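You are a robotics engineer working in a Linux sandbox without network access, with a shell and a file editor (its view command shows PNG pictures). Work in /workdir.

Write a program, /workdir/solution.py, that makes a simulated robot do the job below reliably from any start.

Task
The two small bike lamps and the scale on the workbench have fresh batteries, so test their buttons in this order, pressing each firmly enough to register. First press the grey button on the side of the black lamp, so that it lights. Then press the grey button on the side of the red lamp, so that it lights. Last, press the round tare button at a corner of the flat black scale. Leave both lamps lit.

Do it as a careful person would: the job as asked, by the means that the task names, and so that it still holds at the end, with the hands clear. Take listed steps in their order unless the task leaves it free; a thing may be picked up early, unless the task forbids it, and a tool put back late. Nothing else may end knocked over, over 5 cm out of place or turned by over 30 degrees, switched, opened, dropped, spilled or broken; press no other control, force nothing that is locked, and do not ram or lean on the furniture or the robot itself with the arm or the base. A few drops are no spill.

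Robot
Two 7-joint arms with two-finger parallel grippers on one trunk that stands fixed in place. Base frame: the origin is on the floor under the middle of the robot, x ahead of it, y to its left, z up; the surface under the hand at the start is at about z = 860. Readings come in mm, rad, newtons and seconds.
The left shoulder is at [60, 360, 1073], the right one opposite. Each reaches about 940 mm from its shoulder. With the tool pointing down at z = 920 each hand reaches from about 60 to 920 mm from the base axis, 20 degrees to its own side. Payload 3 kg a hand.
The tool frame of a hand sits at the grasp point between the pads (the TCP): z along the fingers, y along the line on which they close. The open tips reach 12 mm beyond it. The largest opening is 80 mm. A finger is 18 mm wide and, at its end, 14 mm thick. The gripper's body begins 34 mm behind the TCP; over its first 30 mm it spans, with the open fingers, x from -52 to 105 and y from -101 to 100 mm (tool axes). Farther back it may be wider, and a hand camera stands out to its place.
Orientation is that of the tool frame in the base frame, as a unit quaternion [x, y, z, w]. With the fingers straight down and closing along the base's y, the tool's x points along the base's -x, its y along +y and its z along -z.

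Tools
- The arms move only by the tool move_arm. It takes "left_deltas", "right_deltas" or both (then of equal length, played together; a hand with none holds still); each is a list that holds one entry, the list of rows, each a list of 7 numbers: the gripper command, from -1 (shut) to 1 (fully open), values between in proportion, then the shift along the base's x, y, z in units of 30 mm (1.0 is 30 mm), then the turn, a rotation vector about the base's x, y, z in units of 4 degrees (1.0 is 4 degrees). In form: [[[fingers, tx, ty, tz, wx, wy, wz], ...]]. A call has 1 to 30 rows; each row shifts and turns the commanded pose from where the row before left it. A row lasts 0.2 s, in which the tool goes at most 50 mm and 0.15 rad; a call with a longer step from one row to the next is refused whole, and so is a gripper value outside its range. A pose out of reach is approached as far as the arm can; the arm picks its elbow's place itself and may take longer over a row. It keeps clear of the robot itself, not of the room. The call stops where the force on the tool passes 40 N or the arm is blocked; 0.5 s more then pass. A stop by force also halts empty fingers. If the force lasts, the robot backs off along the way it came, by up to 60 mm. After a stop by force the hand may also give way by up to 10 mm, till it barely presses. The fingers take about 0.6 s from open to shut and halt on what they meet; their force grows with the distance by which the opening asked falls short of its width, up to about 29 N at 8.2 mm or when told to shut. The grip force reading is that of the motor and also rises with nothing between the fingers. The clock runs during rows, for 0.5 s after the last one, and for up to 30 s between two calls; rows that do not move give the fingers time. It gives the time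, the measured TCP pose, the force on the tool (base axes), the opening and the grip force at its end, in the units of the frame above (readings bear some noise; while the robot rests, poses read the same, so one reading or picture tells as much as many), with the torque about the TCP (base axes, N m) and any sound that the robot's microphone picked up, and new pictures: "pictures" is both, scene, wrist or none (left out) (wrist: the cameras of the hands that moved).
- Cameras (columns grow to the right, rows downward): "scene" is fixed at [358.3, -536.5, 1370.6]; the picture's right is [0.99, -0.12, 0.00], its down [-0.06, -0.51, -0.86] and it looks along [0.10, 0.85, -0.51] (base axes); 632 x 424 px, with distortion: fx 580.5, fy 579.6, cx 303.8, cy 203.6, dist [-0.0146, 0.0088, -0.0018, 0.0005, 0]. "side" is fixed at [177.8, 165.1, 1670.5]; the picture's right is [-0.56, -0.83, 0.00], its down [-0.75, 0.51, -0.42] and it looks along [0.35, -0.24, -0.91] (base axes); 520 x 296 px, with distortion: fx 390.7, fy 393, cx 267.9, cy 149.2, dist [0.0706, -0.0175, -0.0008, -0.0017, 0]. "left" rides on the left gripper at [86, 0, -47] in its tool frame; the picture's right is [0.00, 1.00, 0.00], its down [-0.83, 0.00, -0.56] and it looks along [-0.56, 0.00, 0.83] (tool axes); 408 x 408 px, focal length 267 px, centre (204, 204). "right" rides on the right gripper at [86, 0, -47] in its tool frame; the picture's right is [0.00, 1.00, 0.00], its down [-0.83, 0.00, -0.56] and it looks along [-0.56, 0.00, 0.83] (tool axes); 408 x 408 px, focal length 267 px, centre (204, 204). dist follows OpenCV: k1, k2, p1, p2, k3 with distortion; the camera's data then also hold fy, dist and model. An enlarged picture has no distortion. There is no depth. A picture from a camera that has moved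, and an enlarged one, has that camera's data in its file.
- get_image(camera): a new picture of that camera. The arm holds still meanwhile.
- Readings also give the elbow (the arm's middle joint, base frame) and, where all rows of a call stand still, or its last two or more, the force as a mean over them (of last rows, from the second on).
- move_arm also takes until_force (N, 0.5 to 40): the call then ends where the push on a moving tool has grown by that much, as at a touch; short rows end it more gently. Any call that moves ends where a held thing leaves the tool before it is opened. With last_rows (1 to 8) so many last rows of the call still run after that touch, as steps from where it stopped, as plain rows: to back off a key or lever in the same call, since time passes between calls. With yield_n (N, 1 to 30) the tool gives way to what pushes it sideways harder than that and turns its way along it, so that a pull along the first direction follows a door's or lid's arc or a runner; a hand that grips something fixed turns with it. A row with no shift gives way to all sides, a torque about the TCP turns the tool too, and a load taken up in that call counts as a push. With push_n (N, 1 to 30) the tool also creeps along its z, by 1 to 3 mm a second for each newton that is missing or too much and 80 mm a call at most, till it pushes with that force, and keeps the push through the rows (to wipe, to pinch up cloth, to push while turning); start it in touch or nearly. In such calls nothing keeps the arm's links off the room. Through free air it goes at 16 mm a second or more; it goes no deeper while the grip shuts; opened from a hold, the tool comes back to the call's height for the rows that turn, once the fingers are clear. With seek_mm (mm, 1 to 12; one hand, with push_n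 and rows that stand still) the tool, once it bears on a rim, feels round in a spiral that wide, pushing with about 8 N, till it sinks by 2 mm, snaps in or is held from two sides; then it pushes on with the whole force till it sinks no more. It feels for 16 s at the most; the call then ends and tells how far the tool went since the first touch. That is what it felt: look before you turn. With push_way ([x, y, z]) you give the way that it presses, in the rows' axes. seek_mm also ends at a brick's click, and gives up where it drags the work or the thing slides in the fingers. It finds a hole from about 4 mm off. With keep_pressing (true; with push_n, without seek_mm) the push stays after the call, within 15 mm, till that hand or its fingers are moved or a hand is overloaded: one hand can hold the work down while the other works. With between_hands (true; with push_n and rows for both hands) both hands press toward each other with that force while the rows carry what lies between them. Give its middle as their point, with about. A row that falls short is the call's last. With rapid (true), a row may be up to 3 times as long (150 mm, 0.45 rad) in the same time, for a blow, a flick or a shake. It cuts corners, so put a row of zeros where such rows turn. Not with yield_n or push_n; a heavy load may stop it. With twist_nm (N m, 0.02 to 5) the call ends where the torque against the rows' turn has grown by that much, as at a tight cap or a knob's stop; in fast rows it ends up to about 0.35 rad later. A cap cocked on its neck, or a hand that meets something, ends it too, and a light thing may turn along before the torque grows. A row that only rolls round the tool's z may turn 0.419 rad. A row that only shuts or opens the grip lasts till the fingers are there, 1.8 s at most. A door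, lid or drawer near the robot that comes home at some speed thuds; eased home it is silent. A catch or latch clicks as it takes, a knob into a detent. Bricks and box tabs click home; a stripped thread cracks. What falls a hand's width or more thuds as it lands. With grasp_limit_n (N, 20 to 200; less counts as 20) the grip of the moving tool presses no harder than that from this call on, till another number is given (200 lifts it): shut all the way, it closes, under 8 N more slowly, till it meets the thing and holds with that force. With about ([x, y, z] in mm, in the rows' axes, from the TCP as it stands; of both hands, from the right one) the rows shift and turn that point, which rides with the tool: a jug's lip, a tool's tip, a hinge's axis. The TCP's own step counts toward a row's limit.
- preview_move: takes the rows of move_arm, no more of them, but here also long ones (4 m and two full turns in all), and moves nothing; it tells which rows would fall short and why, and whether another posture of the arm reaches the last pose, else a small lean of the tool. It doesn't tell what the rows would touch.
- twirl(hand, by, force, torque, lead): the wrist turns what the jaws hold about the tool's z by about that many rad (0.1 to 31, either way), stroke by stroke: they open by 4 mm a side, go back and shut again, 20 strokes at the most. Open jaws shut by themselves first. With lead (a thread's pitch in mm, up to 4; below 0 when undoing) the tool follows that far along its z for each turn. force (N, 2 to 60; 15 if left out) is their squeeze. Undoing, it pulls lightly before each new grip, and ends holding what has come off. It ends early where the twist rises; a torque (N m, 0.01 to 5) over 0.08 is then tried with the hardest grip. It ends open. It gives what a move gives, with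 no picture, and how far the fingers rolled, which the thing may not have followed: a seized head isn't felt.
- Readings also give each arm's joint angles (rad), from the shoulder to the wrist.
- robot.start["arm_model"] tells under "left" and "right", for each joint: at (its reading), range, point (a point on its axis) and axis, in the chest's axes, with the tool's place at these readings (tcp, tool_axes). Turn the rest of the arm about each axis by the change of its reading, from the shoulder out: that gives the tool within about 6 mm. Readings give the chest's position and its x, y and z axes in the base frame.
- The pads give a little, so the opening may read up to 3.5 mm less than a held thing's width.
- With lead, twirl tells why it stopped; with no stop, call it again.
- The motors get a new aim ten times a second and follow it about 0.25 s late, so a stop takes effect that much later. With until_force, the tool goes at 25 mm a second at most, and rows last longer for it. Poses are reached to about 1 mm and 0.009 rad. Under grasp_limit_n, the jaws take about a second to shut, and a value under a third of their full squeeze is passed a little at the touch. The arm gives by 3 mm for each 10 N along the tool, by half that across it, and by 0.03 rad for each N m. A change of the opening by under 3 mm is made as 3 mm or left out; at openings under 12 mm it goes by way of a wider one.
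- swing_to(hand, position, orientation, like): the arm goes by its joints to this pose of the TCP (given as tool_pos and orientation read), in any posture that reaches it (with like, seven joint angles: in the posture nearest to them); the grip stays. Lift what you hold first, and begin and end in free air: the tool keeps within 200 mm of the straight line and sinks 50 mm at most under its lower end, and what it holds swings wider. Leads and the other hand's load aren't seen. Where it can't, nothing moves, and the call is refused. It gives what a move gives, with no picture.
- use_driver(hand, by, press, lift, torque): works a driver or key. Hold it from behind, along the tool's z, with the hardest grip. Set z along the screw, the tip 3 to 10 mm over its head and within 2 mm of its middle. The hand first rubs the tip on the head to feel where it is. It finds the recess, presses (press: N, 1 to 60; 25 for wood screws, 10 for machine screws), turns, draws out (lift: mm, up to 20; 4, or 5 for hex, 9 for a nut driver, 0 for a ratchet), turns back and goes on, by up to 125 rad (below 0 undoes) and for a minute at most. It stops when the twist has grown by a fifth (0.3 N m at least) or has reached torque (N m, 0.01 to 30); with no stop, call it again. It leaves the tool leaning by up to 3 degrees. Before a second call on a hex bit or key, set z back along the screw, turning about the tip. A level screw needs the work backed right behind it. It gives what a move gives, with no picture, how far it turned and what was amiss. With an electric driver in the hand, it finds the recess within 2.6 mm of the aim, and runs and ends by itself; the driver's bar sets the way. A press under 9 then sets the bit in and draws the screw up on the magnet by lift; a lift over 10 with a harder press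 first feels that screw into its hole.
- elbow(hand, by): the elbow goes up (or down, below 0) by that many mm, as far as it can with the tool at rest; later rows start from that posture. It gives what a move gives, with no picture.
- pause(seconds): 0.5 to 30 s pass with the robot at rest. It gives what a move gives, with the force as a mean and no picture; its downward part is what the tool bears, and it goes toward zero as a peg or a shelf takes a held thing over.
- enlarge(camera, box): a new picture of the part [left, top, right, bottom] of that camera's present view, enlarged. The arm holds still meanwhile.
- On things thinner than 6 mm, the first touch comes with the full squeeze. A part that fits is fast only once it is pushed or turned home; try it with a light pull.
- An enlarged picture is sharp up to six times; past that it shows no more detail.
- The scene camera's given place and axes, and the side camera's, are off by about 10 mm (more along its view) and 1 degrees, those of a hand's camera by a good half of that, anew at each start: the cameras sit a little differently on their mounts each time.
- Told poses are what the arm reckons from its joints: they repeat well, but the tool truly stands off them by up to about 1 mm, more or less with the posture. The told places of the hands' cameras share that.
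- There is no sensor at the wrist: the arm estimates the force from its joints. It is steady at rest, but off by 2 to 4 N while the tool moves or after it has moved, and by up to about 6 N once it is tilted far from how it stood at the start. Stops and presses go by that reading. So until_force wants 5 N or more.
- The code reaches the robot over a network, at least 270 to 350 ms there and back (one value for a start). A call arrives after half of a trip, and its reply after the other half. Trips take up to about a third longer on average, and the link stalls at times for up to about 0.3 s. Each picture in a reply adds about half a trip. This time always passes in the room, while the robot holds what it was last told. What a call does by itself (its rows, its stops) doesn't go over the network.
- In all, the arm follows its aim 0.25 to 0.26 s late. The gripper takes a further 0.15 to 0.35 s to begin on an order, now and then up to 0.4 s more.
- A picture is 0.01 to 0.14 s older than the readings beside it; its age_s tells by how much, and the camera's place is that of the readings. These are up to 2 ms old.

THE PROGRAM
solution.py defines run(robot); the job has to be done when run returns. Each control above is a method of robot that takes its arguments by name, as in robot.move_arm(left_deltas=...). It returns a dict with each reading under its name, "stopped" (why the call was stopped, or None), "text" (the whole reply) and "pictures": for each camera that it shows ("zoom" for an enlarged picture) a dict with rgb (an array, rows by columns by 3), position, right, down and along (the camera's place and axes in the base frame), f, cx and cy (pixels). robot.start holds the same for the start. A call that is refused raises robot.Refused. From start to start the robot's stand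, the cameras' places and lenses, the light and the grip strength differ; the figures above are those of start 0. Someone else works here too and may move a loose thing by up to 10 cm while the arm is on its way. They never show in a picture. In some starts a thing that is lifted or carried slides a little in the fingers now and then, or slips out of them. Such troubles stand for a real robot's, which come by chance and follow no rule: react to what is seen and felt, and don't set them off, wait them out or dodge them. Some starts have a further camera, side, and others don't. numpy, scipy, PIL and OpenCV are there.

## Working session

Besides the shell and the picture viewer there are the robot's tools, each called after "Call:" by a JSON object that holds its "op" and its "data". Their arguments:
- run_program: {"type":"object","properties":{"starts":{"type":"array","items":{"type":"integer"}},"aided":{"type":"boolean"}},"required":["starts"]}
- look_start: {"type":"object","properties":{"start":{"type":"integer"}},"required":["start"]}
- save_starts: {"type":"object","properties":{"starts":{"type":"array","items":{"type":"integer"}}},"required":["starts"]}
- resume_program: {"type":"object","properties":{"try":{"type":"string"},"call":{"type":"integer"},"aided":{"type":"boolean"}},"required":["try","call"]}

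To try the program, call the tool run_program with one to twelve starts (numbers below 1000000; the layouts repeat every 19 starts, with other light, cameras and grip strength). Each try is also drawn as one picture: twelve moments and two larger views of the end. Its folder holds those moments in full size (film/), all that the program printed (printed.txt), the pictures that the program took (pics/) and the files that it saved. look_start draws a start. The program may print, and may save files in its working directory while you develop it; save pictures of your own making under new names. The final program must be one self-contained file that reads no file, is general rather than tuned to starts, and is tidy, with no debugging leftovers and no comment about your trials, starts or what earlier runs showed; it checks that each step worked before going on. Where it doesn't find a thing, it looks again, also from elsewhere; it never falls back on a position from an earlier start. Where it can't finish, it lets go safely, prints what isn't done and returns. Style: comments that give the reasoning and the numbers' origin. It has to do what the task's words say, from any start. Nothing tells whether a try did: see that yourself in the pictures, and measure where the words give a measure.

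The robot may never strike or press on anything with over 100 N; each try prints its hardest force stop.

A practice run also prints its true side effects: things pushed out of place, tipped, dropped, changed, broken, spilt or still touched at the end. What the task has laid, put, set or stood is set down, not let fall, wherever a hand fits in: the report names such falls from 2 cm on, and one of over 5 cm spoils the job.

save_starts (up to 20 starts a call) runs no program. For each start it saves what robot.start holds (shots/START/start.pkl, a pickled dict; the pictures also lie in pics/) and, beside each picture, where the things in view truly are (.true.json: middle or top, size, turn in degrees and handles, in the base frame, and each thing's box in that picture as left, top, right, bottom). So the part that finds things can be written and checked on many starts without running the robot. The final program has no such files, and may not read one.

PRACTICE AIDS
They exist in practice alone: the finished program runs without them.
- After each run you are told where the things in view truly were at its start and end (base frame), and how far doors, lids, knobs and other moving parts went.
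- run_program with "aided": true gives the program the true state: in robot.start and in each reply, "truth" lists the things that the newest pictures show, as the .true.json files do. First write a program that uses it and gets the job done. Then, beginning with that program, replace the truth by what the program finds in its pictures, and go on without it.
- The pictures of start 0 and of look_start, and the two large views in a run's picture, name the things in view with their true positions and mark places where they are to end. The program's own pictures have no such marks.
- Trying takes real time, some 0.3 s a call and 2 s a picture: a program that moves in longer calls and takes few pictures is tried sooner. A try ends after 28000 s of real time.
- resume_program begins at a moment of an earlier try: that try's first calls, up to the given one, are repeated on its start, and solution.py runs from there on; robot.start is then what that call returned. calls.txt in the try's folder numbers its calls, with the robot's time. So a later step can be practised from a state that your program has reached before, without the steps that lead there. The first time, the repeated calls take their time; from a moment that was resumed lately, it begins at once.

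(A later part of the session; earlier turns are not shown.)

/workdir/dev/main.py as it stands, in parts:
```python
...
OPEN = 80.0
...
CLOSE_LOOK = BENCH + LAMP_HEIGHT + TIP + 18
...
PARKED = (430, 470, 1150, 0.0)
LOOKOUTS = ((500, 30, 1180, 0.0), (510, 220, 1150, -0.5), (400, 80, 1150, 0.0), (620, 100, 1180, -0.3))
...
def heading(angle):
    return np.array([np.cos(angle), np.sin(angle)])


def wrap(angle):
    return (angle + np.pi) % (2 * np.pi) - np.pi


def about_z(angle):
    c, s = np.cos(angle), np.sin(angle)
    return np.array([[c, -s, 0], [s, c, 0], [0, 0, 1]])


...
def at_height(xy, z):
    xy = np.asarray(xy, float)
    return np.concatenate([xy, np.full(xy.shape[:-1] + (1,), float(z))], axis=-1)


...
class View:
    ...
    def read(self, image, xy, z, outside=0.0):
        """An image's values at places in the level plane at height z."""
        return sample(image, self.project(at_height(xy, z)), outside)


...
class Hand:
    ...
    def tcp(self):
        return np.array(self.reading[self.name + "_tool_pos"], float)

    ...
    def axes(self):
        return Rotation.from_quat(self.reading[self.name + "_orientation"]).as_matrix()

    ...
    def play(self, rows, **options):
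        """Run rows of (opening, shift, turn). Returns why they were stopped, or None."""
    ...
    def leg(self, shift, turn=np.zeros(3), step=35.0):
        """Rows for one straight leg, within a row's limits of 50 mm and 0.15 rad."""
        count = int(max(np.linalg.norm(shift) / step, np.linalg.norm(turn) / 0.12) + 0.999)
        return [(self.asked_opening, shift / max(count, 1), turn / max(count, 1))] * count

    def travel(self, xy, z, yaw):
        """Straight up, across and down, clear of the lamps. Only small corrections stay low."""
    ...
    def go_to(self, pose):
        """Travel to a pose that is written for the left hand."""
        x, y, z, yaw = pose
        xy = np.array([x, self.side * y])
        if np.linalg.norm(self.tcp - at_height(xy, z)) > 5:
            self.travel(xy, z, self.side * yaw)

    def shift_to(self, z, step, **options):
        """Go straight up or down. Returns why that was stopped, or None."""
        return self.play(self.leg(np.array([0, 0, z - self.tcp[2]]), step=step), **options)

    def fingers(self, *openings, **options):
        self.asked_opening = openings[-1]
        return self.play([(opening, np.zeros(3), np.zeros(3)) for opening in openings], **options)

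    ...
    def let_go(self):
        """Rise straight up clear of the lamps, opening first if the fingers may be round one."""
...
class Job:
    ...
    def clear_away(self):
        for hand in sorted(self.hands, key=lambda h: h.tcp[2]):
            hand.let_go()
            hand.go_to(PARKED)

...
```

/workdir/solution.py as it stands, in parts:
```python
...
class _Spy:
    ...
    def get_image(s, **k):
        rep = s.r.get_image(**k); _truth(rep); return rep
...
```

View /workdir/runs/016_start7/film.png

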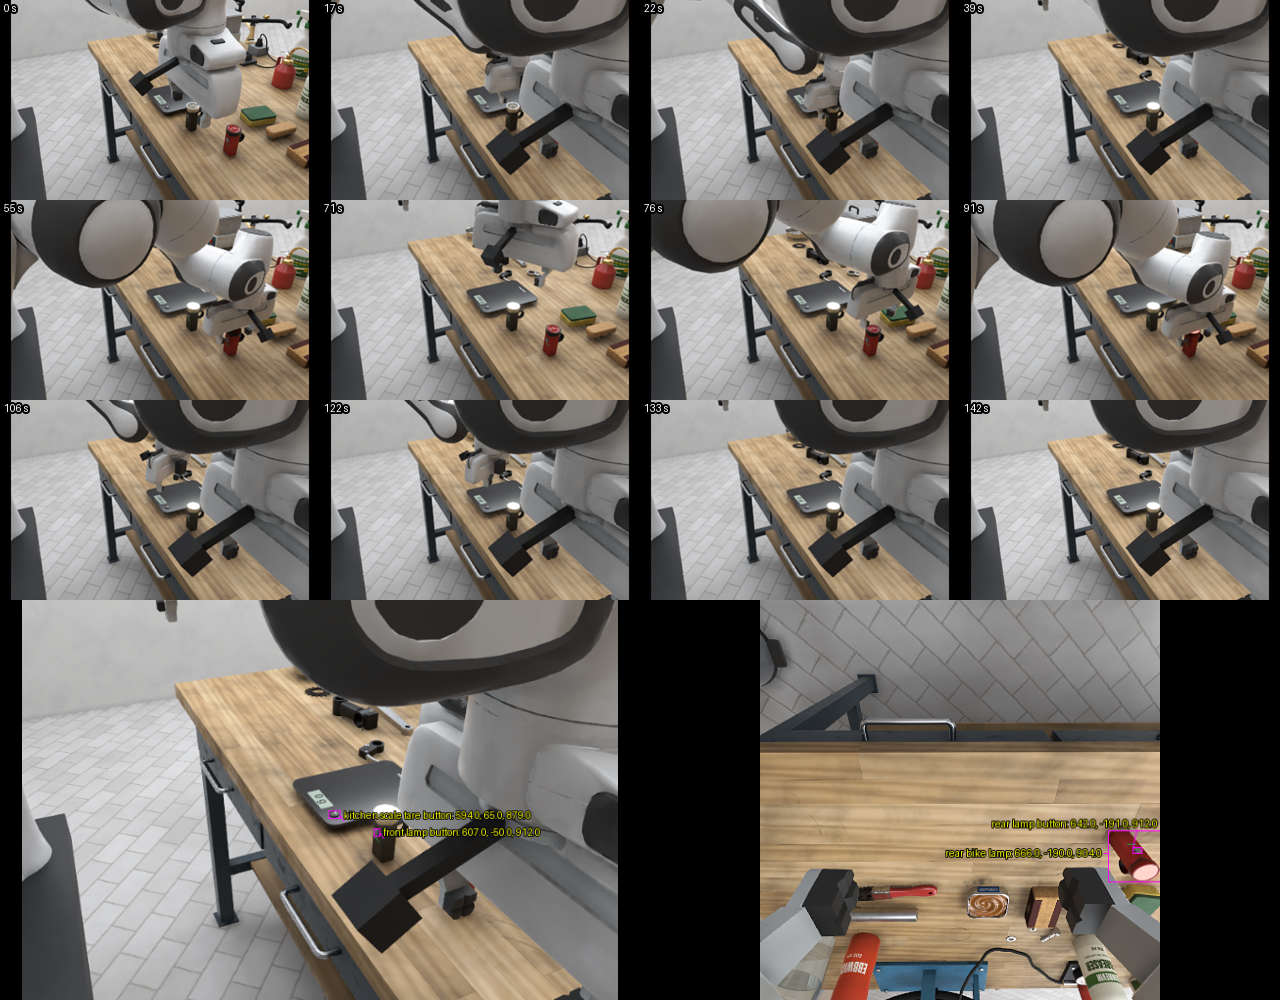

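Call:
{"op": "run_program", "data": {"starts": [2,3,4,5,6,8], "aided": true}}

```text
start 2: the program ran to its end; ended at 146 s after 64 calls; force stops 0; side effects: none; picture: runs/017_start2/film.png
truly, at the start (base frame, mm): front lamp button middle [605.0, 0.0, 912.0], slid to -0.0 (shut 0.0, open 2.0); rear lamp button middle [645.0, -140.0, 912.0], slid to -0.0 (shut 0.0, open 2.0); kitchen scale tare button middle [594.0, 115.0, 879.0], slid to -0.0 (shut 0.0, open 2.0); kitchen scale middle [680.0, 170.0, 869.0], turned -90.0 degrees; brake lever screw middle [773.0, 319.0, 881.0], turned to 0.0 degrees (shut -720.0, open 760.0); brake lever arm middle [775.0, 257.0, 867.0], turned to -0.0 degrees (shut 0.0, open 32.0); brake lever middle [788.0, 323.0, 868.0], turned -164.0 degrees; rear bike lamp middle [669.0, -140.0, 904.0], turned -90.0 degrees; front bike lamp middle [629.0, 0.0, 904.0], turned -90.0 degrees; rack clamp middle [899.0, 282.0, 867.0], turned -60.0 degrees; rack clamp bolt middle [909.0, 266.0, 879.0], turned to 0.0 degrees (shut -720.0, open 760.0); handlebar stem middle [836.0, 494.0, 880.0], turned -78.0 degrees; spare crank arm middle [921.0, 463.0, 870.0], turned -96.0 degrees; tube drawer middle [691.0, 30.0, 734.0], slid to 0.0 (shut 0.0, open 340.0)
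truly, at the end (base frame, mm): front lamp button middle [606.0, 1.0, 912.0], slid to -0.0 (shut 0.0, open 2.0); rear lamp button middle [644.0, -141.0, 912.0], slid to -0.0 (shut 0.0, open 2.0); kitchen scale tare button middle [594.0, 115.0, 879.0], slid to -0.0 (shut 0.0, open 2.0)
truly, parts that move: front lamp button slides from 0 (shut) to 2 (open) mm: -0 at the start, -0 to 2 on the way, -0 at the end; rear lamp button slides from 0 (shut) to 2 (open) mm: -0 at the start, -0 to 2 on the way, -0 at the end; kitchen scale tare button slides from 0 (shut) to 2 (open) mm: -0 at the start, -0 to 1.6 on the way, -0 at the end; brake lever screw turns from -720 (shut) to 760 (open) degrees: 0 at the start, 0 to 0 on the way, 0 at the end; brake lever arm turns from 0 (shut) to 32 (open) degrees: -0 at the start, -0 to -0 on the way, -0 at the end; rack clamp bolt turns from -720 (shut) to 760 (open) degrees: 0 at the start, 0 to 0 on the way, 0 at the end; tube drawer slides from 0 (shut) to 340 (open) mm: 0 at the start, 0 to 0 on the way, 0 at the end
Attempt 1: the black lamp did not light.

start 3: the program ran to its end; ended at 112 s after 49 calls; force stops 0; side effects: none; picture: runs/017_start3/film.png
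truly, at the start (base frame, mm): front lamp button middle [555.0, 50.0, 912.0], slid to -0.0 (shut 0.0, open 2.0); rear lamp button middle [595.0, -90.0, 912.0], slid to -0.0 (shut 0.0, open 2.0); kitchen scale tare button middle [544.0, 165.0, 879.0], slid to -0.0 (shut 0.0, open 2.0); kitchen scale middle [630.0, 220.0, 869.0], turned -90.0 degrees; brake lever screw middle [723.0, 369.0, 881.0], turned to 0.0 degrees (shut -720.0, open 760.0); brake lever arm middle [725.0, 307.0, 867.0], turned to -0.0 degrees (shut 0.0, open 32.0); rear bike lamp middle [619.0, -90.0, 904.0], turned -90.0 degrees; brake lever middle [738.0, 374.0, 868.0], turned -164.0 degrees; front bike lamp middle [579.0, 50.0, 904.0], turned -90.0 degrees; stem bolt middle [799.0, 483.0, 905.0], turned to 0.0 degrees (shut -720.0, open 760.0); rack clamp bolt middle [858.0, 317.0, 879.0], turned to 0.0 degrees (shut -720.0, open 760.0); rack clamp middle [849.0, 333.0, 867.0], turned -60.0 degrees; grease tin middle [785.0, -310.0, 871.0], turned -90.0 degrees; sanding block middle [800.0, -190.0, 875.0], turned 0.0 degrees; handlebar stem middle [786.0, 544.0, 880.0], turned -78.0 degrees; cleaning brush middle [795.0, -90.0, 877.0], turned -5.0 degrees
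truly, at the end (base frame, mm): front lamp button middle [557.0, 50.0, 912.0], slid to -0.0 (shut 0.0, open 2.0); rear lamp button middle [594.0, -90.0, 912.0], slid to -0.0 (shut 0.0, open 2.0); kitchen scale tare button middle [544.0, 165.0, 879.0], slid to -0.0 (shut 0.0, open 2.0); brake lever screw middle [723.0, 369.0, 881.0], turned to 0.0 degrees (shut -720.0, open 760.0); kitchen scale middle [630.0, 220.0, 869.0], turned -90.0 degrees; brake lever middle [738.0, 374.0, 868.0], turned -164.0 degrees; paint brush middle [755.0, -510.0, 868.0], turned -86.0 degrees; brake lever arm middle [725.0, 307.0, 867.0], turned to -0.0 degrees (shut 0.0, open 32.0)
truly, parts that move: front lamp button slides from 0 (shut) to 2 (open) mm: -0 at the start, -0 to 2 on the way, -0 at the end; rear lamp button slides from 0 (shut) to 2 (open) mm: -0 at the start, -0 to 2 on the way, -0 at the end; kitchen scale tare button slides from 0 (shut) to 2 (open) mm: -0 at the start, -0 to 1.6 on the way, -0 at the end; brake lever screw turns from -720 (shut) to 760 (open) degrees: 0 at the start, 0 to 0 on the way, 0 at the end; brake lever arm turns from 0 (shut) to 32 (open) degrees: -0 at the start, -0 to -0 on the way, -0 at the end; stem bolt turns from -720 (shut) to 760 (open) degrees: 0 at the start, 0 to 0 on the way, 0 at the end; rack clamp bolt turns from -720 (shut) to 760 (open) degrees: 0 at the start, 0 to 0 on the way, 0 at the end; tube drawer slides from 0 (shut) to 340 (open) mm: 0 at the start, 0 to 0 on the way, 0 at the end

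start 4: the program ran to its end; ended at 122 s after 49 calls; force stops 0; side effects: none; picture: runs/017_start4/film.png
truly, at the start (base frame, mm): front lamp button middle [605.0, -50.0, 912.0], slid to -0.0 (shut 0.0, open 2.0); rear lamp button middle [645.0, -190.0, 912.0], slid to -0.0 (shut 0.0, open 2.0); kitchen scale tare button middle [594.0, 65.0, 879.0], slid to -0.0 (shut 0.0, open 2.0); front bike lamp middle [629.0, -50.0, 904.0], turned -90.0 degrees; kitchen scale middle [680.0, 120.0, 869.0], turned -90.0 degrees; rear bike lamp middle [669.0, -190.0, 904.0], turned -90.0 degrees; brake lever arm middle [775.0, 207.0, 867.0], turned to -0.0 degrees (shut 0.0, open 32.0); brake lever screw middle [773.0, 269.0, 881.0], turned to 0.0 degrees (shut -720.0, open 760.0); brake lever middle [788.0, 274.0, 868.0], turned -164.0 degrees; tube drawer middle [691.0, -20.0, 734.0], slid to 0.0 (shut 0.0, open 340.0); sanding block middle [850.0, -290.0, 875.0], turned 0.0 degrees; cleaning brush middle [845.0, -190.0, 877.0], turned -5.0 degrees; grease tin middle [835.0, -410.0, 871.0], turned -90.0 degrees
truly, at the end (base frame, mm): front lamp button middle [604.0, -50.0, 912.0], slid to -0.0 (shut 0.0, open 2.0); rear lamp button middle [644.0, -190.0, 912.0], slid to -0.0 (shut 0.0, open 2.0); kitchen scale tare button middle [594.0, 65.0, 879.0], slid to -0.0 (shut 0.0, open 2.0); rear bike lamp middle [668.0, -190.0, 904.0], turned -90.0 degrees
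truly, parts that move: front lamp button slides from 0 (shut) to 2 (open) mm: -0 at the start, -0 to 2 on the way, -0 at the end; rear lamp button slides from 0 (shut) to 2 (open) mm: -0 at the start, -0 to 2 on the way, -0 at the end; kitchen scale tare button slides from 0 (shut) to 2 (open) mm: -0 at the start, -0 to 1.6 on the way, -0 at the end; brake lever arm turns from 0 (shut) to 32 (open) degrees: -0 at the start, -0 to -0 on the way, -0 at the end; brake lever screw turns from -720 (shut) to 760 (open) degrees: 0 at the start, 0 to 0 on the way, 0 at the end; tube drawer slides from 0 (shut) to 340 (open) mm: 0 at the start, 0 to 0 on the way, 0 at the end; rack clamp bolt turns from -720 (shut) to 760 (open) degrees: 0 at the start, 0 to 0 on the way, 0 at the end

start 5: the program ran to its end; ended at 122 s after 49 calls; force stops 0; side effects: none; picture: runs/017_start5/film.png
truly, at the start (base frame, mm): front lamp button middle [605.0, 0.0, 912.0], slid to -0.0 (shut 0.0, open 2.0); rear lamp button middle [645.0, -140.0, 912.0], slid to -0.0 (shut 0.0, open 2.0); kitchen scale tare button middle [594.0, 115.0, 879.0], slid to -0.0 (shut 0.0, open 2.0); kitchen scale middle [680.0, 170.0, 869.0], turned -90.0 degrees; brake lever arm middle [775.0, 257.0, 867.0], turned to -0.0 degrees (shut 0.0, open 32.0); brake lever screw middle [773.0, 319.0, 881.0], turned to 0.0 degrees (shut -720.0, open 760.0); front bike lamp middle [629.0, 0.0, 904.0], turned -90.0 degrees; rear bike lamp middle [669.0, -140.0, 904.0], turned -90.0 degrees; brake lever middle [788.0, 324.0, 868.0], turned -164.0 degrees; rack clamp bolt middle [908.0, 267.0, 879.0], turned to 0.0 degrees (shut -720.0, open 760.0); rack clamp middle [899.0, 283.0,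 867.0], turned -60.0 degrees; stem bolt middle [849.0, 433.0, 905.0], turned to 0.0 degrees (shut -720.0, open 760.0); sponge middle [840.0, -50.0, 876.0]; handlebar stem middle [836.0, 494.0, 880.0], turned -78.0 degrees; tube drawer middle [691.0, 30.0, 734.0], slid to 0.0 (shut 0.0, open 340.0); grease tin middle [835.0, -360.0, 871.0], turned -90.0 degrees
truly, at the end (base frame, mm): front lamp button middle [606.0, 0.0, 912.0], slid to -0.0 (shut 0.0, open 2.0); rear lamp button middle [644.0, -140.0, 912.0], slid to -0.0 (shut 0.0, open 2.0); kitchen scale tare button middle [594.0, 115.0, 879.0], slid to -0.0 (shut 0.0, open 2.0)
truly, parts that move: front lamp button slides from 0 (shut) to 2 (open) mm: -0 at the start, -0 to 2 on the way, -0 at the end; rear lamp button slides from 0 (shut) to 2 (open) mm: -0 at the start, -0 to 2 on the way, -0 at the end; kitchen scale tare button slides from 0 (shut) to 2 (open) mm: -0 at the start, -0 to 1.7 on the way, -0 at the end; brake lever arm turns from 0 (shut) to 32 (open) degrees: -0 at the start, -0 to -0 on the way, -0 at the end; brake lever screw turns from -720 (shut) to 760 (open) degrees: 0 at the start, 0 to 0 on the way, 0 at the end; rack clamp bolt turns from -720 (shut) to 760 (open) degrees: 0 at the start, 0 to 0 on the way, 0 at the end; stem bolt turns from -720 (shut) to 760 (open) degrees: 0 at the start, 0 to 0 on the way, 0 at the end; tube drawer slides from 0 (shut) to 340 (open) mm: 0 at the start, 0 to 0 on the way, 0 at the end

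start 6: the program ran to its end; ended at 149 s after 62 calls; force stops 0; side effects: none; picture: runs/017_start6/film.png
truly, at the start (base frame, mm): front lamp button middle [555.0, 50.0, 912.0], slid to -0.0 (shut 0.0, open 2.0); kitchen scale tare button middle [544.0, 165.0, 879.0], slid to -0.0 (shut 0.0, open 2.0); rear bike lamp middle [619.0, -90.0, 904.0], turned -90.0 degrees; cleaning brush middle [795.0, -90.0, 877.0], turned -5.0 degrees; sanding block middle [800.0, -190.0, 875.0], turned 0.0 degrees; degreaser bottle cap middle [960.0, -50.0, 1043.0], turned -96.0 degrees; front bike lamp middle [579.0, 50.0, 904.0], turned -90.0 degrees; grease tin middle [785.0, -310.0, 871.0], turned -90.0 degrees; sponge middle [790.0, 0.0, 876.0]; kitchen scale middle [630.0, 220.0, 869.0], turned -90.0 degrees; nut middle [895.0, -195.0, 864.0], turned 10.0 degrees; degreaser bottle middle [960.0, -50.0, 954.0], turned -96.0 degrees; bolt middle [925.0, -150.0, 869.0], turned -30.0 degrees; brake lever screw middle [723.0, 369.0, 881.0], turned to 0.0 degrees (shut -720.0, open 760.0); brake lever arm middle [725.0, 307.0, 867.0], turned to -0.0 degrees (shut 0.0, open 32.0); washer middle [950.0, -240.0, 861.0], turned 50.0 degrees
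truly, at the end (base frame, mm): front lamp button middle [555.0, 51.0, 912.0], slid to -0.0 (shut 0.0, open 2.0); rear lamp button middle [597.0, -90.0, 912.0], slid to -0.0 (shut 0.0, open 2.0); kitchen scale tare button middle [544.0, 165.0, 879.0], slid to -0.0 (shut 0.0, open 2.0); brake lever screw middle [723.0, 369.0, 881.0], turned to 0.0 degrees (shut -720.0, open 760.0); kitchen scale middle [630.0, 220.0, 869.0], turned -90.0 degrees; brake lever middle [738.0, 373.0, 868.0], turned -164.0 degrees; paint brush middle [755.0, -510.0, 868.0], turned -86.0 degrees; brake lever arm middle [725.0, 307.0, 867.0], turned to -0.0 degrees (shut 0.0, open 32.0)
truly, parts that move: front lamp button slides from 0 (shut) to 2 (open) mm: -0 at the start, -0 to 2 on the way, -0 at the end; kitchen scale tare button slides from 0 (shut) to 2 (open) mm: -0 at the start, -0 to 1.5 on the way, -0 at the end; brake lever screw turns from -720 (shut) to 760 (open) degrees: 0 at the start, 0 to 0 on the way, 0 at the end; brake lever arm turns from 0 (shut) to 32 (open) degrees: -0 at the start, -0 to -0 on the way, -0 at the end; rear lamp button slides from 0 (shut) to 2 (open) mm: -0 at the start, -0 to 2 on the way, -0 at the end; tube drawer slides from 0 (shut) to 340 (open) mm: 0 at the start, 0 to 0 on the way, 0 at the end; rack clamp bolt turns from -720 (shut) to 760 (open) degrees: 0 at the start, 0 to 0 on the way, 0 at the end
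Attempt 1: the black lamp did not light.

start 8: the program ran to its end; ended at 120 s after 49 calls; force stops 0; side effects: none; picture: runs/017_start8/film.png
truly, at the start (base frame, mm): front lamp button middle [605.0, 0.0, 912.0], slid to -0.0 (shut 0.0, open 2.0); rear lamp button middle [645.0, -140.0, 912.0], slid to -0.0 (shut 0.0, open 2.0); kitchen scale tare button middle [594.0, 115.0, 879.0], slid to -0.0 (shut 0.0, open 2.0); rear bike lamp middle [669.0, -140.0, 904.0], turned -90.0 degrees; kitchen scale middle [680.0, 170.0, 869.0], turned -90.0 degrees; front bike lamp middle [629.0, 0.0, 904.0], turned -90.0 degrees; brake lever screw middle [773.0, 319.0, 881.0], turned to 0.0 degrees (shut -720.0, open 760.0); brake lever arm middle [775.0, 257.0, 867.0], turned to -0.0 degrees (shut 0.0, open 32.0); brake lever middle [788.0, 323.0, 868.0], turned -164.0 degrees; stem bolt middle [849.0, 433.0, 905.0], turned to 0.0 degrees (shut -720.0, open 760.0); cleaning brush middle [845.0, -140.0, 877.0], turned -5.0 degrees; sanding block middle [850.0, -240.0, 875.0], turned 0.0 degrees; rack clamp bolt middle [909.0, 266.0, 879.0], turned to 0.0 degrees (shut -720.0, open 760.0); rack clamp middle [899.0, 282.0, 867.0], turned -60.0 degrees; handlebar stem middle [836.0, 494.0, 880.0], turned -78.0 degrees; sponge middle [840.0, -50.0, 876.0]
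truly, at the end (base frame, mm): front lamp button middle [605.0, 0.0, 912.0], slid to -0.0 (shut 0.0, open 2.0); rear lamp button middle [645.0, -141.0, 912.0], slid to -0.0 (shut 0.0, open 2.0); kitchen scale tare button middle [594.0, 115.0, 879.0], slid to -0.0 (shut 0.0, open 2.0)
truly, parts that move: front lamp button slides from 0 (shut) to 2 (open) mm: -0 at the start, -0 to 2 on the way, -0 at the end; rear lamp button slides from 0 (shut) to 2 (open) mm: -0 at the start, -0 to 2 on the way, -0 at the end; kitchen scale tare button slides from 0 (shut) to 2 (open) mm: -0 at the start, -0 to 1.6 on the way, -0 at the end; brake lever screw turns from -720 (shut) to 760 (open) degrees: 0 at the start, 0 to 0 on the way, 0 at the end; brake lever arm turns from 0 (shut) to 32 (open) degrees: -0 at the start, -0 to -0 on the way, -0 at the end; stem bolt turns from -720 (shut) to 760 (open) degrees: 0 at the start, 0 to 0 on the way, 0 at the end; rack clamp bolt turns from -720 (shut) to 760 (open) degrees: 0 at the start, 0 to 0 on the way, 0 at the end; tube drawer slides from 0 (shut) to 340 (open) mm: 0 at the start, 0 to 0 on the way, 0 at the end
```

```bash
cd /workdir && for s in 2 3 4 5 6 8; do echo "== $s"; grep -B3 -A1 "grasp_limit" runs/017_start$s/log.txt | grep -v "until_force', 8" | cut -c1-130 | grep -E "grasp_limit|n=3|n=1 "; grep -E "MOVED|Trace" runs/017_start$s/log.txt; done
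```

```text
== 2
28.7 left n=1 [] -> [631.2, -2.0, 913.6] F[-0.4, -0.2, 2.0] o=79.9 g=0.0  
31.6 left n=2 [('grasp_limit_n', 20)] -> [631.0, -1.6, 913.6] F[-1.6, -1.4, 1.3] o=52.4 g=21.2 click, click 
34.2 left n=3 [] -> [630.9, -1.5, 913.6] F[-1.0, -0.9, -2.8] o=79.9 g=0.0  
58.4 left n=1 [] -> [632.2, -1.0, 913.6] F[-1.3, -0.8, 3.5] o=79.9 g=0.0  
60.8 left n=2 [('grasp_limit_n', 20)] -> [632.4, -1.2, 913.7] F[-1.4, -0.9, 3.7] o=52.2 g=18.3 click 
62.8 left n=3 [] -> [632.4, -1.2, 913.7] F[-0.7, -1.0, 3.5] o=79.9 g=0.0  
89.9 right n=1 [] -> [670.3, -137.7, 914.4] F[2.7, 0.1, 6.0] o=79.9 g=0.1  
92.1 right n=2 [('grasp_limit_n', 20)] -> [670.4, -137.8, 914.3] F[2.8, 0.8, 5.4] o=52.6 g=18.5 click 
93.9 right n=3 [] -> [670.5, -137.7, 914.3] F[1.9, 0.0, 6.0] o=79.7 g=0.1  
== 3
26.0 left n=1 [] -> [581.9, 49.4, 913.7] F[-2.3, 0.2, 4.3] o=80.0 g=0.0  
28.1 left n=2 [('grasp_limit_n', 20)] -> [581.9, 49.6, 913.7] F[-2.2, -1.7, 3.6] o=52.6 g=18.0 click 
30.4 left n=3 [] -> [581.9, 49.6, 913.7] F[-1.2, -1.1, -0.2] o=79.6 g=0.1  
57.1 right n=1 [] -> [620.7, -88.4, 914.1] F[0.0, 0.3, 3.8] o=80.0 g=0.0  
59.2 right n=2 [('grasp_limit_n', 20)] -> [620.8, -88.6, 914.0] F[-1.2, 1.1, 3.8] o=52.3 g=18.8 click 
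61.8 right n=3 [] -> [620.7, -88.6, 914.1] F[-0.3, 1.5, -0.6] o=80.0 g=0.1  
== 4
27.6 left n=1 [] -> [628.8, -49.2, 913.6] F[2.8, 0.9, 4.3] o=80.0 g=0.0  
30.3 left n=2 [('grasp_limit_n', 20)] -> [628.9, -48.9, 913.6] F[1.3, 2.5, 6.1] o=52.2 g=21.5 click 
32.8 left n=3 [] -> [628.8, -48.8, 913.6] F[1.8, 1.8, 2.4] o=80.0 g=0.1  
61.2 right n=1 [] -> [669.7, -190.9, 914.0] F[0.4, -0.5, 3.1] o=80.0 g=0.1  
63.8 right n=2 [('grasp_limit_n', 20)] -> [670.0, -190.9, 913.9] F[0.8, -1.8, 2.9] o=52.2 g=21.3 click 
65.9 right n=3 [] -> [669.9, -190.8, 913.9] F[0.2, -0.4, 2.9] o=80.0 g=0.1  
== 5
26.9 left n=1 [] -> [631.6, -0.9, 913.6] F[-0.9, 0.1, 4.1] o=80.1 g=0.1  
29.4 left n=2 [('grasp_limit_n', 20)] -> [631.4, -1.0, 913.7] F[-1.5, -0.9, 4.1] o=52.2 g=19.2 click 
31.1 left n=3 [] -> [631.6, -0.7, 913.5] F[-1.5, -1.3, 3.2] o=80.1 g=0.1  
61.0 right n=1 [] -> [670.7, -138.2, 913.7] F[-1.3, 1.0, 3.9] o=80.1 g=0.1  
63.6 right n=2 [('grasp_limit_n', 20)] -> [670.5, -138.3, 913.7] F[-1.3, 1.1, 4.0] o=52.5 g=19.8 click 
65.5 right n=3 [] -> [670.7, -138.2, 913.6] F[-0.8, 0.8, 3.8] o=79.5 g=0.2  
== 6
30.4 left n=1 [] -> [581.7, 48.7, 913.7] F[0.4, -1.1, 4.6] o=80.0 g=0.1  
32.9 left n=2 [('grasp_limit_n', 20)] -> [581.4, 48.8, 913.7] F[-0.4, -0.7, 4.7] o=52.2 g=18.8 click, click 
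35.6 left n=3 [] -> [581.4, 48.8, 913.8] F[1.0, -0.9, 1.2] o=80.0 g=0.0  
57.2 left n=1 [] -> [581.3, 48.6, 913.9] F[3.4, -1.3, 2.9] o=80.0 g=0.0  
59.6 left n=2 [('grasp_limit_n', 20)] -> [581.4, 48.6, 913.8] F[1.1, -2.4, 4.1] o=52.2 g=18.0 click 
61.7 left n=3 [] -> [581.5, 48.6, 913.8] F[2.9, -0.8, 5.2] o=80.0 g=0.0  
91.4 right n=1 [] -> [620.8, -87.0, 913.7] F[-1.0, 0.0, 4.5] o=80.0 g=0.1  
93.7 right n=2 [('grasp_limit_n', 20)] -> [621.4, -86.8, 914.0] F[-1.8, -0.7, 6.2] o=52.2 g=17.3 click 
96.2 right n=3 [] -> [621.4, -86.7, 914.0] F[-0.9, -0.2, 1.9] o=80.0 g=0.1  
== 8
29.6 left n=1 [] -> [630.0, -0.4, 913.8] F[0.9, 0.1, 4.3] o=80.0 g=0.1  
31.8 left n=2 [('grasp_limit_n', 20)] -> [629.9, -0.0, 913.9] F[1.0, -0.9, 5.8] o=52.2 g=21.6 click 
34.0 left n=3 [] -> [630.2, -0.3, 913.9] F[0.2, 1.2, 4.5] o=80.0 g=0.1  
64.0 right n=1 [] -> [670.8, -137.8, 914.1] F[-1.0, 1.1, 5.1] o=80.0 g=0.1  
66.2 right n=2 [('grasp_limit_n', 20)] -> [671.2, -138.0, 914.3] F[-0.9, 0.9, 4.9] o=52.2 g=21.6 click 
68.1 right n=3 [] -> [670.7, -138.1, 914.2] F[-0.7, 2.2, 4.7] o=80.0 g=0.1  
```

```bash
cd /workdir && cat dev/cycles.py | head -80
```

```text
import numpy as np, cv2, pickle
from scipy.spatial.transform import Rotation as Rot

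VERB=False
def unit(v):
    v=np.asarray(v,float); return v/np.linalg.norm(v)
def frame(z,x):
    z=unit(z); x=np.asarray(x,float); x=unit(x-z*(x@z)); return np.column_stack([x,np.cross(z,x),z])
class Bot:
    def __init__(s,robot):
        s.r=robot; s.last=robot.start; s.grip={'left':1.,'right':1.}; s.n=0
    def pose(s,h):
        return np.array(s.last[h+'_tool_pos'],float), Rot.from_quat(s.last[h+'_orientation']).as_matrix()
    def rows(s,h,p,R=None,grip=None,step=35.,turn=0.12):
        p0,R0=s.pose(h)
        if grip is not None: s.grip[h]=grip
        d=np.asarray(p,float)-p0
        w=np.zeros(3) if R is None else Rot.from_matrix(R@R0.T).as_rotvec()
        n=int(max(1,np.ceil(np.linalg.norm(d)/step),np.ceil(np.linalg.norm(w)/turn)))
        return [[s.grip[h],*(d/n/30),*(np.degrees(w)/n/4)]]*n
    def go(s,h,p,R=None,grip=None,step=35.,turn=0.12,**kw):
        rows=s.rows(h,p,R,grip,step,turn)
        for i in range(0,len(rows),30):
            s.last=s.r.move_arm(**{h+'_deltas':[[list(map(float,r)) for r in rows[i:i+30]]]},**kw)
            if s.last['stopped']: break
        p1,R1=s.pose(h)
        if VERB: print('go',h,np.round(p,1),'->',p1,'rot err',None if R is None else round(np.degrees(Rot.from_matrix(R@R1.T).magnitude()),2),'F',s.last[h+'_wrist_force'],'open',s.last[h+'_opening'],s.last[h+'_grasp_force'],s.last['stopped'],s.last['clock'])
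        return s.last
    def save(s,name,pic):
        pickle.dump(pic,open(name+'.pkl','wb'))
def truth(rep):
    T=rep['truth']
    return T
def look_from(target,dirv,dist,up):
    a=unit(dirv)
    up=np.asarray(up,float); u=unit(up-a*(up@a))   # side on which the camera sits
    x=-0.563*a+0.8265*u; z=0.8265*a+0.563*u
    R=frame(z,x)
    cam=np.asarray(target)-a*dist
    return cam-R@np.array([86,0,-47.]),R
def project(pic,P):
    d=np.asarray(P,float)-pic['position']
    z=d@pic['along']
    return np.stack([pic['cx']+pic['f']*(d@pic['right'])/z,pic['cy']+pic.get('fy',pic['f'])*(d@pic['down'])/z],-1)
def zoom_at(robot,cam,P,size):
    pic=robot.get_image(camera=cam)['pictures'][cam]
    c=project(pic,P); half=size/2*pic['f']/((np.asarray(P)-pic['position'])@pic['along'])
    H,W=pic['rgb'].shape[:2]
    box=[int(max(0,c[0]-half)),int(max(0,c[1]-half)),int(min(W,c[0]+half)),int(min(H,c[1]+half))]
    return robot.enlarge(camera=cam,box=box)['pictures']['zoom']
def lampt(r,n):
    T=r['truth']; T=T if isinstance(T,list) else T['things']
    return [t for t in T if t['name']==n+' bike lamp'][0]
def jaws(b,h,ops,**kw):
    b.last=b.r.move_arm(**{h+'_deltas':[[[o/40-1,0,0,0,0,0,0] for o in ops]]},**kw); b.grip[h]=ops[-1]/40-1
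    return b.last
def pose(t,s,roll,z,back=0,lat=0,sides=False):
    c=np.array(t['centre']); a=np.radians(t['yaw']+90); u=np.array([np.cos(a),np.sin(a),0]); v=np.cross([0,0,1],u)
    if sides:
        p=c-9.5*u; p[2]=z; return p,frame([0,0,-1],-u)
    R=frame([0,0,-1],s*v)
    R=Rot.from_rotvec(-s*u*np.radians(roll)).as_matrix()@R
    p=c+1.0*u+lat*v; p[2]=z
    return p-R[:,2]*back,R
def series(b,h,n,name,N,cl,op,pre,t):
    s=1 if h=='left' else -1
    p,R=pose(t,s,0,920)
    b.go(h,p+[0,0,90],R,grip=1); t=lampt(b.r.get_image(camera=h),n)
    b.go(h,p,R,step=12); f0=b.last[h+'_wrist_force'][2]
    b.go(h,p-[0,0,12],R,step=1,until_force=6); zt=b.pose(h)[0][2]
    print(name,'touch',zt,b.last[h+'_wrist_force'],f0,b.last['stopped'] is not None)
    if b.last['stopped'] is None: return t
    out=[]
    for k in range(N):
        b.go(h,b.pose(h)[0]+[0,0,4],R)
        p,R=pose(t,s,0,zt+3); p[0]+=(-1,0,1)[k%3]
        b.go(h,p,R); b.go(h,p-[0,0,3+pre],R); fz=b.last[h+'_wrist_force'][2]
        r=jaws(b,h,cl,grasp_limit_n=20); t1=lampt(r,n)
        r2=jaws(b,h,op); t=lampt(r2,n); d=np.subtract(t['centre'],t1['centre'])
        out.append(f"{fz:.0f}N{(r.get('heard') or '-')[0]}{(r2.get('heard') or '-')[0]}{d[0]:+.0f}"+(f"y{d[1]:+.0f}" if abs(d[1])>0.5 else '')+(f"t{t1['tilt']},{t['tilt']}" if t['tilt'] or t1['tilt'] else '')+('!' if r['stopped'] or r2['stopped'] else ''))
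```

```bash
cd /workdir && cat > dev/exp.py <<'EOF'

# ======== experiment
def lampt(r, n):
    T = r['truth']; T = T if isinstance(T, list) else T['things']
    return [t for t in T if t['name'] == n + ' bike lamp'][0]
def cyc(robot, hand, n, conds, N, log):
    rep = robot.get_image(camera=hand.name); t = lampt(rep, n)
    def aim(t, off):
        a = np.radians(t['yaw'] + 90)
        return np.array(t['centre'][:2]) + (1 + off) * heading(a), min(wrap(a + np.array([.5, -.5]) * np.pi), key=lambda y: abs(wrap(y + hand.side * 1.2)))
    xy, yaw = aim(t, 0); home = xy
    hand.travel(xy, CLOSE_LOOK, yaw); t = lampt(robot.get_image(camera=hand.name), n)
    hand.shift_to(921, step=12); hand.shift_to(908, step=1, until_force=6); zt = hand.tcp[2]
    res = {}
    for k in range(N):
        for name, off, pre, cl, kw in conds:
            hand.shift_to(zt + 4, step=4)
            xy, yaw = aim(t, off)
            turn = Rotation.from_matrix(about_z(yaw) @ hand.DOWN @ hand.axes.T).as_rotvec()
            hand.play(hand.leg(at_height(xy, zt + 4) - hand.tcp, turn, step=4))
            hand.shift_to(zt - pre, step=3)
            p0 = hand.tcp; f0 = hand.reading[hand.name + '_wrist_force']; c0 = t['centre']
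            heard = []
            for part in cl:
                hand.fingers(*part, **kw); heard.append(hand.reading.get('heard') or '')
            r1 = hand.reading; t1 = lampt(r1, n)
            hand.fingers(56.5, 60, OPEN); r2 = hand.reading; t = lampt(r2, n)
            c = (str(heard).count('click'), str(r2.get('heard')).count('click'))
            res.setdefault(name, []).append(f"{c[0]}" + ('+' if c[1] else ''))
            log.write(f"{n} {name} p0={p0} c0={c0} f0={f0} {heard} o={r1[hand.name+'_opening']} g={r1[hand.name+'_grasp_force']} F={r1[hand.name+'_wrist_force']} c1={t1['centre']} {t1['tilt']} rel={r2.get('heard')} c2={t['centre']} yaw={t['yaw']} tilt={t['tilt']}\n"); log.flush()
            if t['tilt'] > 5: print('tilted'); break
        if t['tilt'] > 5: break
    for name, v in res.items(): print(n, name, ''.join(v))
    hand.let_go(); hand.go_to(PARKED)
def run(robot):
    job = Job(robot); job.clear_away()
    log = open('log.txt', 'w')
    L = dict(grasp_limit_n=20)
    conds = [(f'off{o}', o, 2, [(60, 48)], L) for o in (-3, 3, -1.5, 1.5, 0)]
    job.hands[0].go_to(LOOKOUTS[0]); cyc(robot, job.hands[0], 'front', conds, 12, log)
    job.hands[1].go_to(LOOKOUTS[0]); cyc(robot, job.hands[1], 'rear', conds, 12, log)
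EOF
cat dev/main.py dev/exp.py > solution.py
```

```text
(no output)
```

Call:
{"op": "run_program", "data": {"starts": [2], "aided": true}}

```text
start 2: the program ran to its end; ended at 1037 s after 618 calls; force stops 0; side effects: none; picture: runs/018_start2/film.png
truly, at the start (base frame, mm): front lamp button middle [605.0, 0.0, 912.0], slid to -0.0 (shut 0.0, open 2.0); rear lamp button middle [645.0, -140.0, 912.0], slid to -0.0 (shut 0.0, open 2.0); kitchen scale tare button middle [594.0, 115.0, 879.0], slid to -0.0 (shut 0.0, open 2.0); kitchen scale middle [680.0, 170.0, 869.0], turned -90.0 degrees; brake lever screw middle [773.0, 319.0, 881.0], turned to 0.0 degrees (shut -720.0, open 760.0); brake lever arm middle [775.0, 257.0, 867.0], turned to -0.0 degrees (shut 0.0, open 32.0); brake lever middle [788.0, 323.0, 868.0], turned -164.0 degrees; rear bike lamp middle [669.0, -140.0, 904.0], turned -90.0 degrees; front bike lamp middle [629.0, 0.0, 904.0], turned -90.0 degrees; rack clamp middle [899.0, 282.0, 867.0], turned -60.0 degrees; rack clamp bolt middle [909.0, 266.0, 879.0], turned to 0.0 degrees (shut -720.0, open 760.0); handlebar stem middle [836.0, 494.0, 880.0], turned -78.0 degrees; spare crank arm middle [921.0, 463.0, 870.0], turned -96.0 degrees; tube drawer middle [691.0, 30.0, 734.0], slid to 0.0 (shut 0.0, open 340.0)
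truly, at the end (base frame, mm): front lamp button middle [576.0, -10.0, 912.0], slid to -0.0 (shut 0.0, open 2.0); rear lamp button middle [605.0, -132.0, 912.0], slid to -0.0 (shut 0.0, open 2.0); kitchen scale tare button middle [594.0, 115.0, 879.0], slid to -0.0 (shut 0.0, open 2.0)
truly, parts that move: front lamp button slides from 0 (shut) to 2 (open) mm: -0 at the start, -0 to 2 on the way, -0 at the end; rear lamp button slides from 0 (shut) to 2 (open) mm: -0 at the start, -0 to 2 on the way, -0 at the end; kitchen scale tare button slides from 0 (shut) to 2 (open) mm: -0 at the start, -0 to -0 on the way, -0 at the end; brake lever screw turns from -720 (shut) to 760 (open) degrees: 0 at the start, 0 to 0 on the way, 0 at the end; brake lever arm turns from 0 (shut) to 32 (open) degrees: -0 at the start, -0 to -0 on the way, -0 at the end; rack clamp bolt turns from -720 (shut) to 760 (open) degrees: 0 at the start, 0 to 0 on the way, 0 at the end; tube drawer slides from 0 (shut) to 340 (open) mm: 0 at the start, 0 to 0 on the way, 0 at the end
front off-3 111111111211
front off3 222232222332
front off-1.5 111121112121
front off1.5 212222122121
front off0 121112111121
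rear off-3 111121111211
rear off3 222232333222
rear off-1.5 221121121112
rear off1.5 212121212112
rear off0 111121111111
```

```bash
cd /workdir && grep -E "^front off(-3|0) " runs/018_start2/log.txt | cut -c7-200 | sed 's/rel=None//' | head -24
python3 - <<'EOF'
import re
s=open('/workdir/dev/exp.py').read()
a=s.index("    conds = [(f'off{o}'"); b=s.index("    job.hands[0].go_to(LOOKOUTS[0]); cyc")
s=s[:a]+"""    U = dict(grasp_limit_n=200)
    conds = [('free48', -1, 2, [(60, 48)], U), ('stage', -1, 2, [(58, 54.5, 51)], L), ('shut', -1, 2, [(58, 0)], L), ('near', -1, 2, [(56.5, 51)], L),
             ('direct', -1, 2, [(48,)], L), ('heavy', -1, 5, [(60, 48)], L), ('stage2', -1, 2, [(59.5, 56.3, 53)], L), ('light', 1, -1, [(60, 48)], L)][:7]
"""+s[b:]
s=s.replace("conds, 12, log","conds, 10, log")
open('/workdir/dev/exp.py','w').write(s)
EOF
cat dev/main.py dev/exp.py > solution.py
```

```text
off-3 p0=[ 6.271e+02 -4.000e-01  9.138e+02] c0=[629.0, 0.0, 904.0] f0=[0.0, -0.3, 0.7] ['click'] o=52.2 g=19.2 F=[0.6, -0.6, 0.7] c1=[625.0, 0.0, 904.0] 0  c2=[626.0, 0.0, 904.0] yaw=-90
off0 p0=[627.   -1.4 913.6] c0=[626.0, -1.0, 904.0] f0=[-2.8, -0.6, 3.0] ['click'] o=52.4 g=18.4 F=[-1.7, -0.4, 2.3] c1=[625.0, -1.0, 904.0] 0  c2=[626.0, -1.0, 904.0] yaw=-91.0 tilt=0
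off-3 p0=[623.8  -1.1 913.6] c0=[626.0, -1.0, 904.0] f0=[-1.3, 0.4, 2.0] ['click'] o=52.2 g=18.9 F=[-1.3, 0.1, 2.4] c1=[621.0, -1.0, 904.0] 0  c2=[623.0, -1.0, 904.0] yaw=-90.0 tilt=0
off0 p0=[623.5  -2.4 913.7] c0=[622.0, -2.0, 904.0] f0=[-0.5, 0.1, 2.4] ['click, click'] o=52.2 g=20.5 F=[-1.5, -1.0, 1.8] c1=[621.0, -2.0, 904.0] 1  c2=[622.0, -2.0, 904.0] yaw=-91.0 ti
off-3 p0=[620.3  -1.9 913.6] c0=[622.0, -2.0, 904.0] f0=[-0.2, -1.4, 1.0] ['click'] o=52.2 g=19.0 F=[-0.1, -1.0, 2.5] c1=[618.0, -2.0, 904.0] 0  c2=[619.0, -2.0, 904.0] yaw=-90.0 tilt=0
off0 p0=[622.1  -3.5 913.4] c0=[621.0, -4.0, 904.0] f0=[-0.8, -0.6, 0.5] ['click'] o=52.2 g=19.5 F=[-1.2, 0.2, 2.5] c1=[619.0, -4.0, 904.0] 0  c2=[620.0, -4.0, 904.0] yaw=-90.0 tilt=0
off-3 p0=[618.6  -4.2 913.5] c0=[620.0, -4.0, 904.0] f0=[0.2, -0.2, 3.9] ['click'] o=52.2 g=18.1 F=[-0.6, 0.8, 5.0] c1=[616.0, -4.0, 904.0] 0  c2=[616.0, -4.0, 904.0] yaw=-90.0 tilt=0
off0 p0=[618.5  -4.8 913.6] c0=[617.0, -5.0, 904.0] f0=[-1.3, -0.2, 0.4] ['click'] o=52.2 g=18.8 F=[-1.1, 0.2, 0.4] c1=[616.0, -5.0, 904.0] 0  c2=[616.0, -5.0, 904.0] yaw=-91.0 tilt=0
off-3 p0=[613.5  -5.8 913.9] c0=[616.0, -5.0, 904.0] f0=[0.1, -1.3, 0.5] ['click'] o=52.2 g=19.0 F=[0.6, -2.3, 1.1] c1=[611.0, -5.0, 904.0] 0  c2=[612.0, -5.0, 904.0] yaw=-91.0 tilt=0
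off0 p0=[612.9  -5.3 913.6] c0=[612.0, -5.0, 904.0] f0=[-0.8, 0.2, 2.3] ['click'] o=52.2 g=18.6 F=[-1.5, 0.7, 3.1] c1=[610.0, -6.0, 904.0] 0  c2=[611.0, -6.0, 904.0] yaw=-92.0 tilt=0
off-3 p0=[609.3  -5.  913.7] c0=[611.0, -6.0, 904.0] f0=[-0.6, -0.2, 0.9] ['click'] o=52.2 g=19.3 F=[-0.8, 0.1, 2.2] c1=[607.0, -7.0, 904.0] 0  c2=[607.0, -7.0, 904.0] yaw=-92.0 tilt=0
off0 p0=[612.   -7.2 913.4] c0=[610.0, -7.0, 904.0] f0=[-1.9, 0.5, 0.9] ['click, click'] o=52.2 g=20.1 F=[-2.5, -0.9, 1.0] c1=[608.0, -7.0, 904.0] 0  c2=[609.0, -7.0, 904.0] yaw=-93.0 ti
off-3 p0=[608.   -7.1 913.6] c0=[609.0, -7.0, 904.0] f0=[-0.6, -1.0, 1.3] ['click'] o=52.4 g=18.1 F=[-1.5, -0.2, 1.2] c1=[605.0, -6.0, 904.0] 0  c2=[606.0, -6.0, 904.0] yaw=-93.0 tilt=0
off0 p0=[609.5  -6.3 913.5] c0=[608.0, -6.0, 904.0] f0=[0.5, 0.5, 2.5] ['click'] o=52.2 g=18.7 F=[1.5, 0.1, 3.5] c1=[607.0, -6.0, 904.0] 0  c2=[608.0, -6.0, 904.0] yaw=-93.0 tilt=0
off-3 p0=[605.8  -5.7 913.7] c0=[608.0, -6.0, 904.0] f0=[1.6, 0.1, 1.6] ['click'] o=52.2 g=19.6 F=[0.2, 0.5, 1.3] c1=[604.0, -6.0, 904.0] 0  c2=[605.0, -6.0, 904.0] yaw=-93.0 tilt=0
off0 p0=[608.9  -8.2 913.7] c0=[608.0, -8.0, 904.0] f0=[-0.6, 0.3, 1.4] ['click'] o=52.2 g=19.2 F=[-0.7, 0.1, 1.2] c1=[606.0, -8.0, 904.0] 0  c2=[607.0, -8.0, 904.0] yaw=-93.0 tilt=0
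off-3 p0=[606.   -8.2 913.6] c0=[607.0, -8.0, 904.0] f0=[0.5, 0.2, 0.9] ['click'] o=52.2 g=19.3 F=[1.9, 0.9, 0.8] c1=[603.0, -8.0, 904.0] 0  c2=[603.0, -8.0, 904.0] yaw=-93.0 tilt=0
off0 p0=[607.   -8.9 913.5] c0=[606.0, -9.0, 904.0] f0=[0.8, -0.3, 2.7] ['click'] o=52.2 g=19.0 F=[0.9, -1.5, 2.7] c1=[605.0, -9.0, 904.0] 0  c2=[605.0, -9.0, 904.0] yaw=-95.0 tilt=0
off-3 p0=[603.   -9.1 913.5] c0=[605.0, -9.0, 904.0] f0=[0.5, -0.3, -0.1] ['click, click'] o=52.2 g=22.4 F=[0.3, -1.7, 1.3] c1=[600.0, -8.0, 904.0] 1  c2=[603.0, -9.0, 904.0] yaw=-95.0 t
off0 p0=[607.2 -10.  913.6] c0=[606.0, -10.0, 904.0] f0=[0.8, -1.0, 1.0] ['click'] o=52.2 g=18.7 F=[-0.6, 0.2, 1.6] c1=[605.0, -10.0, 904.0] 0  c2=[606.0, -10.0, 904.0] yaw=-96.0 tilt=0
off-3 p0=[603.7  -9.7 913.8] c0=[606.0, -10.0, 904.0] f0=[0.3, -1.1, -1.5] ['click'] o=52.2 g=18.4 F=[0.6, -1.6, -0.6] c1=[601.0, -10.0, 904.0] 0  c2=[602.0, -10.0, 904.0] yaw=-96.0 tilt
off0 p0=[602.5  -9.6 913.8] c0=[601.0, -10.0, 904.0] f0=[0.2, -0.8, 0.0] ['click, click'] o=52.2 g=20.6 F=[-2.1, 0.4, 1.6] c1=[600.0, -11.0, 904.0] 0  c2=[601.0, -11.0, 904.0] yaw=-96.0 
off-3 p0=[599.3 -11.  913.7] c0=[601.0, -11.0, 904.0] f0=[-0.6, 0.7, 1.3] ['click'] o=52.2 g=17.9 F=[0.7, -1.3, 2.9] c1=[597.0, -10.0, 904.0] 0  c2=[599.0, -11.0, 904.0] yaw=-96.0 tilt=0
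off0 p0=[600.3 -11.7 913.8] c0=[599.0, -12.0, 904.0] f0=[-1.3, 0.9, 2.2] ['click'] o=52.2 g=18.4 F=[-1.0, 1.1, 2.3] c1=[598.0, -12.0, 904.0] 0  c2=[599.0, -13.0, 904.0] yaw=-97.0 tilt=0
```

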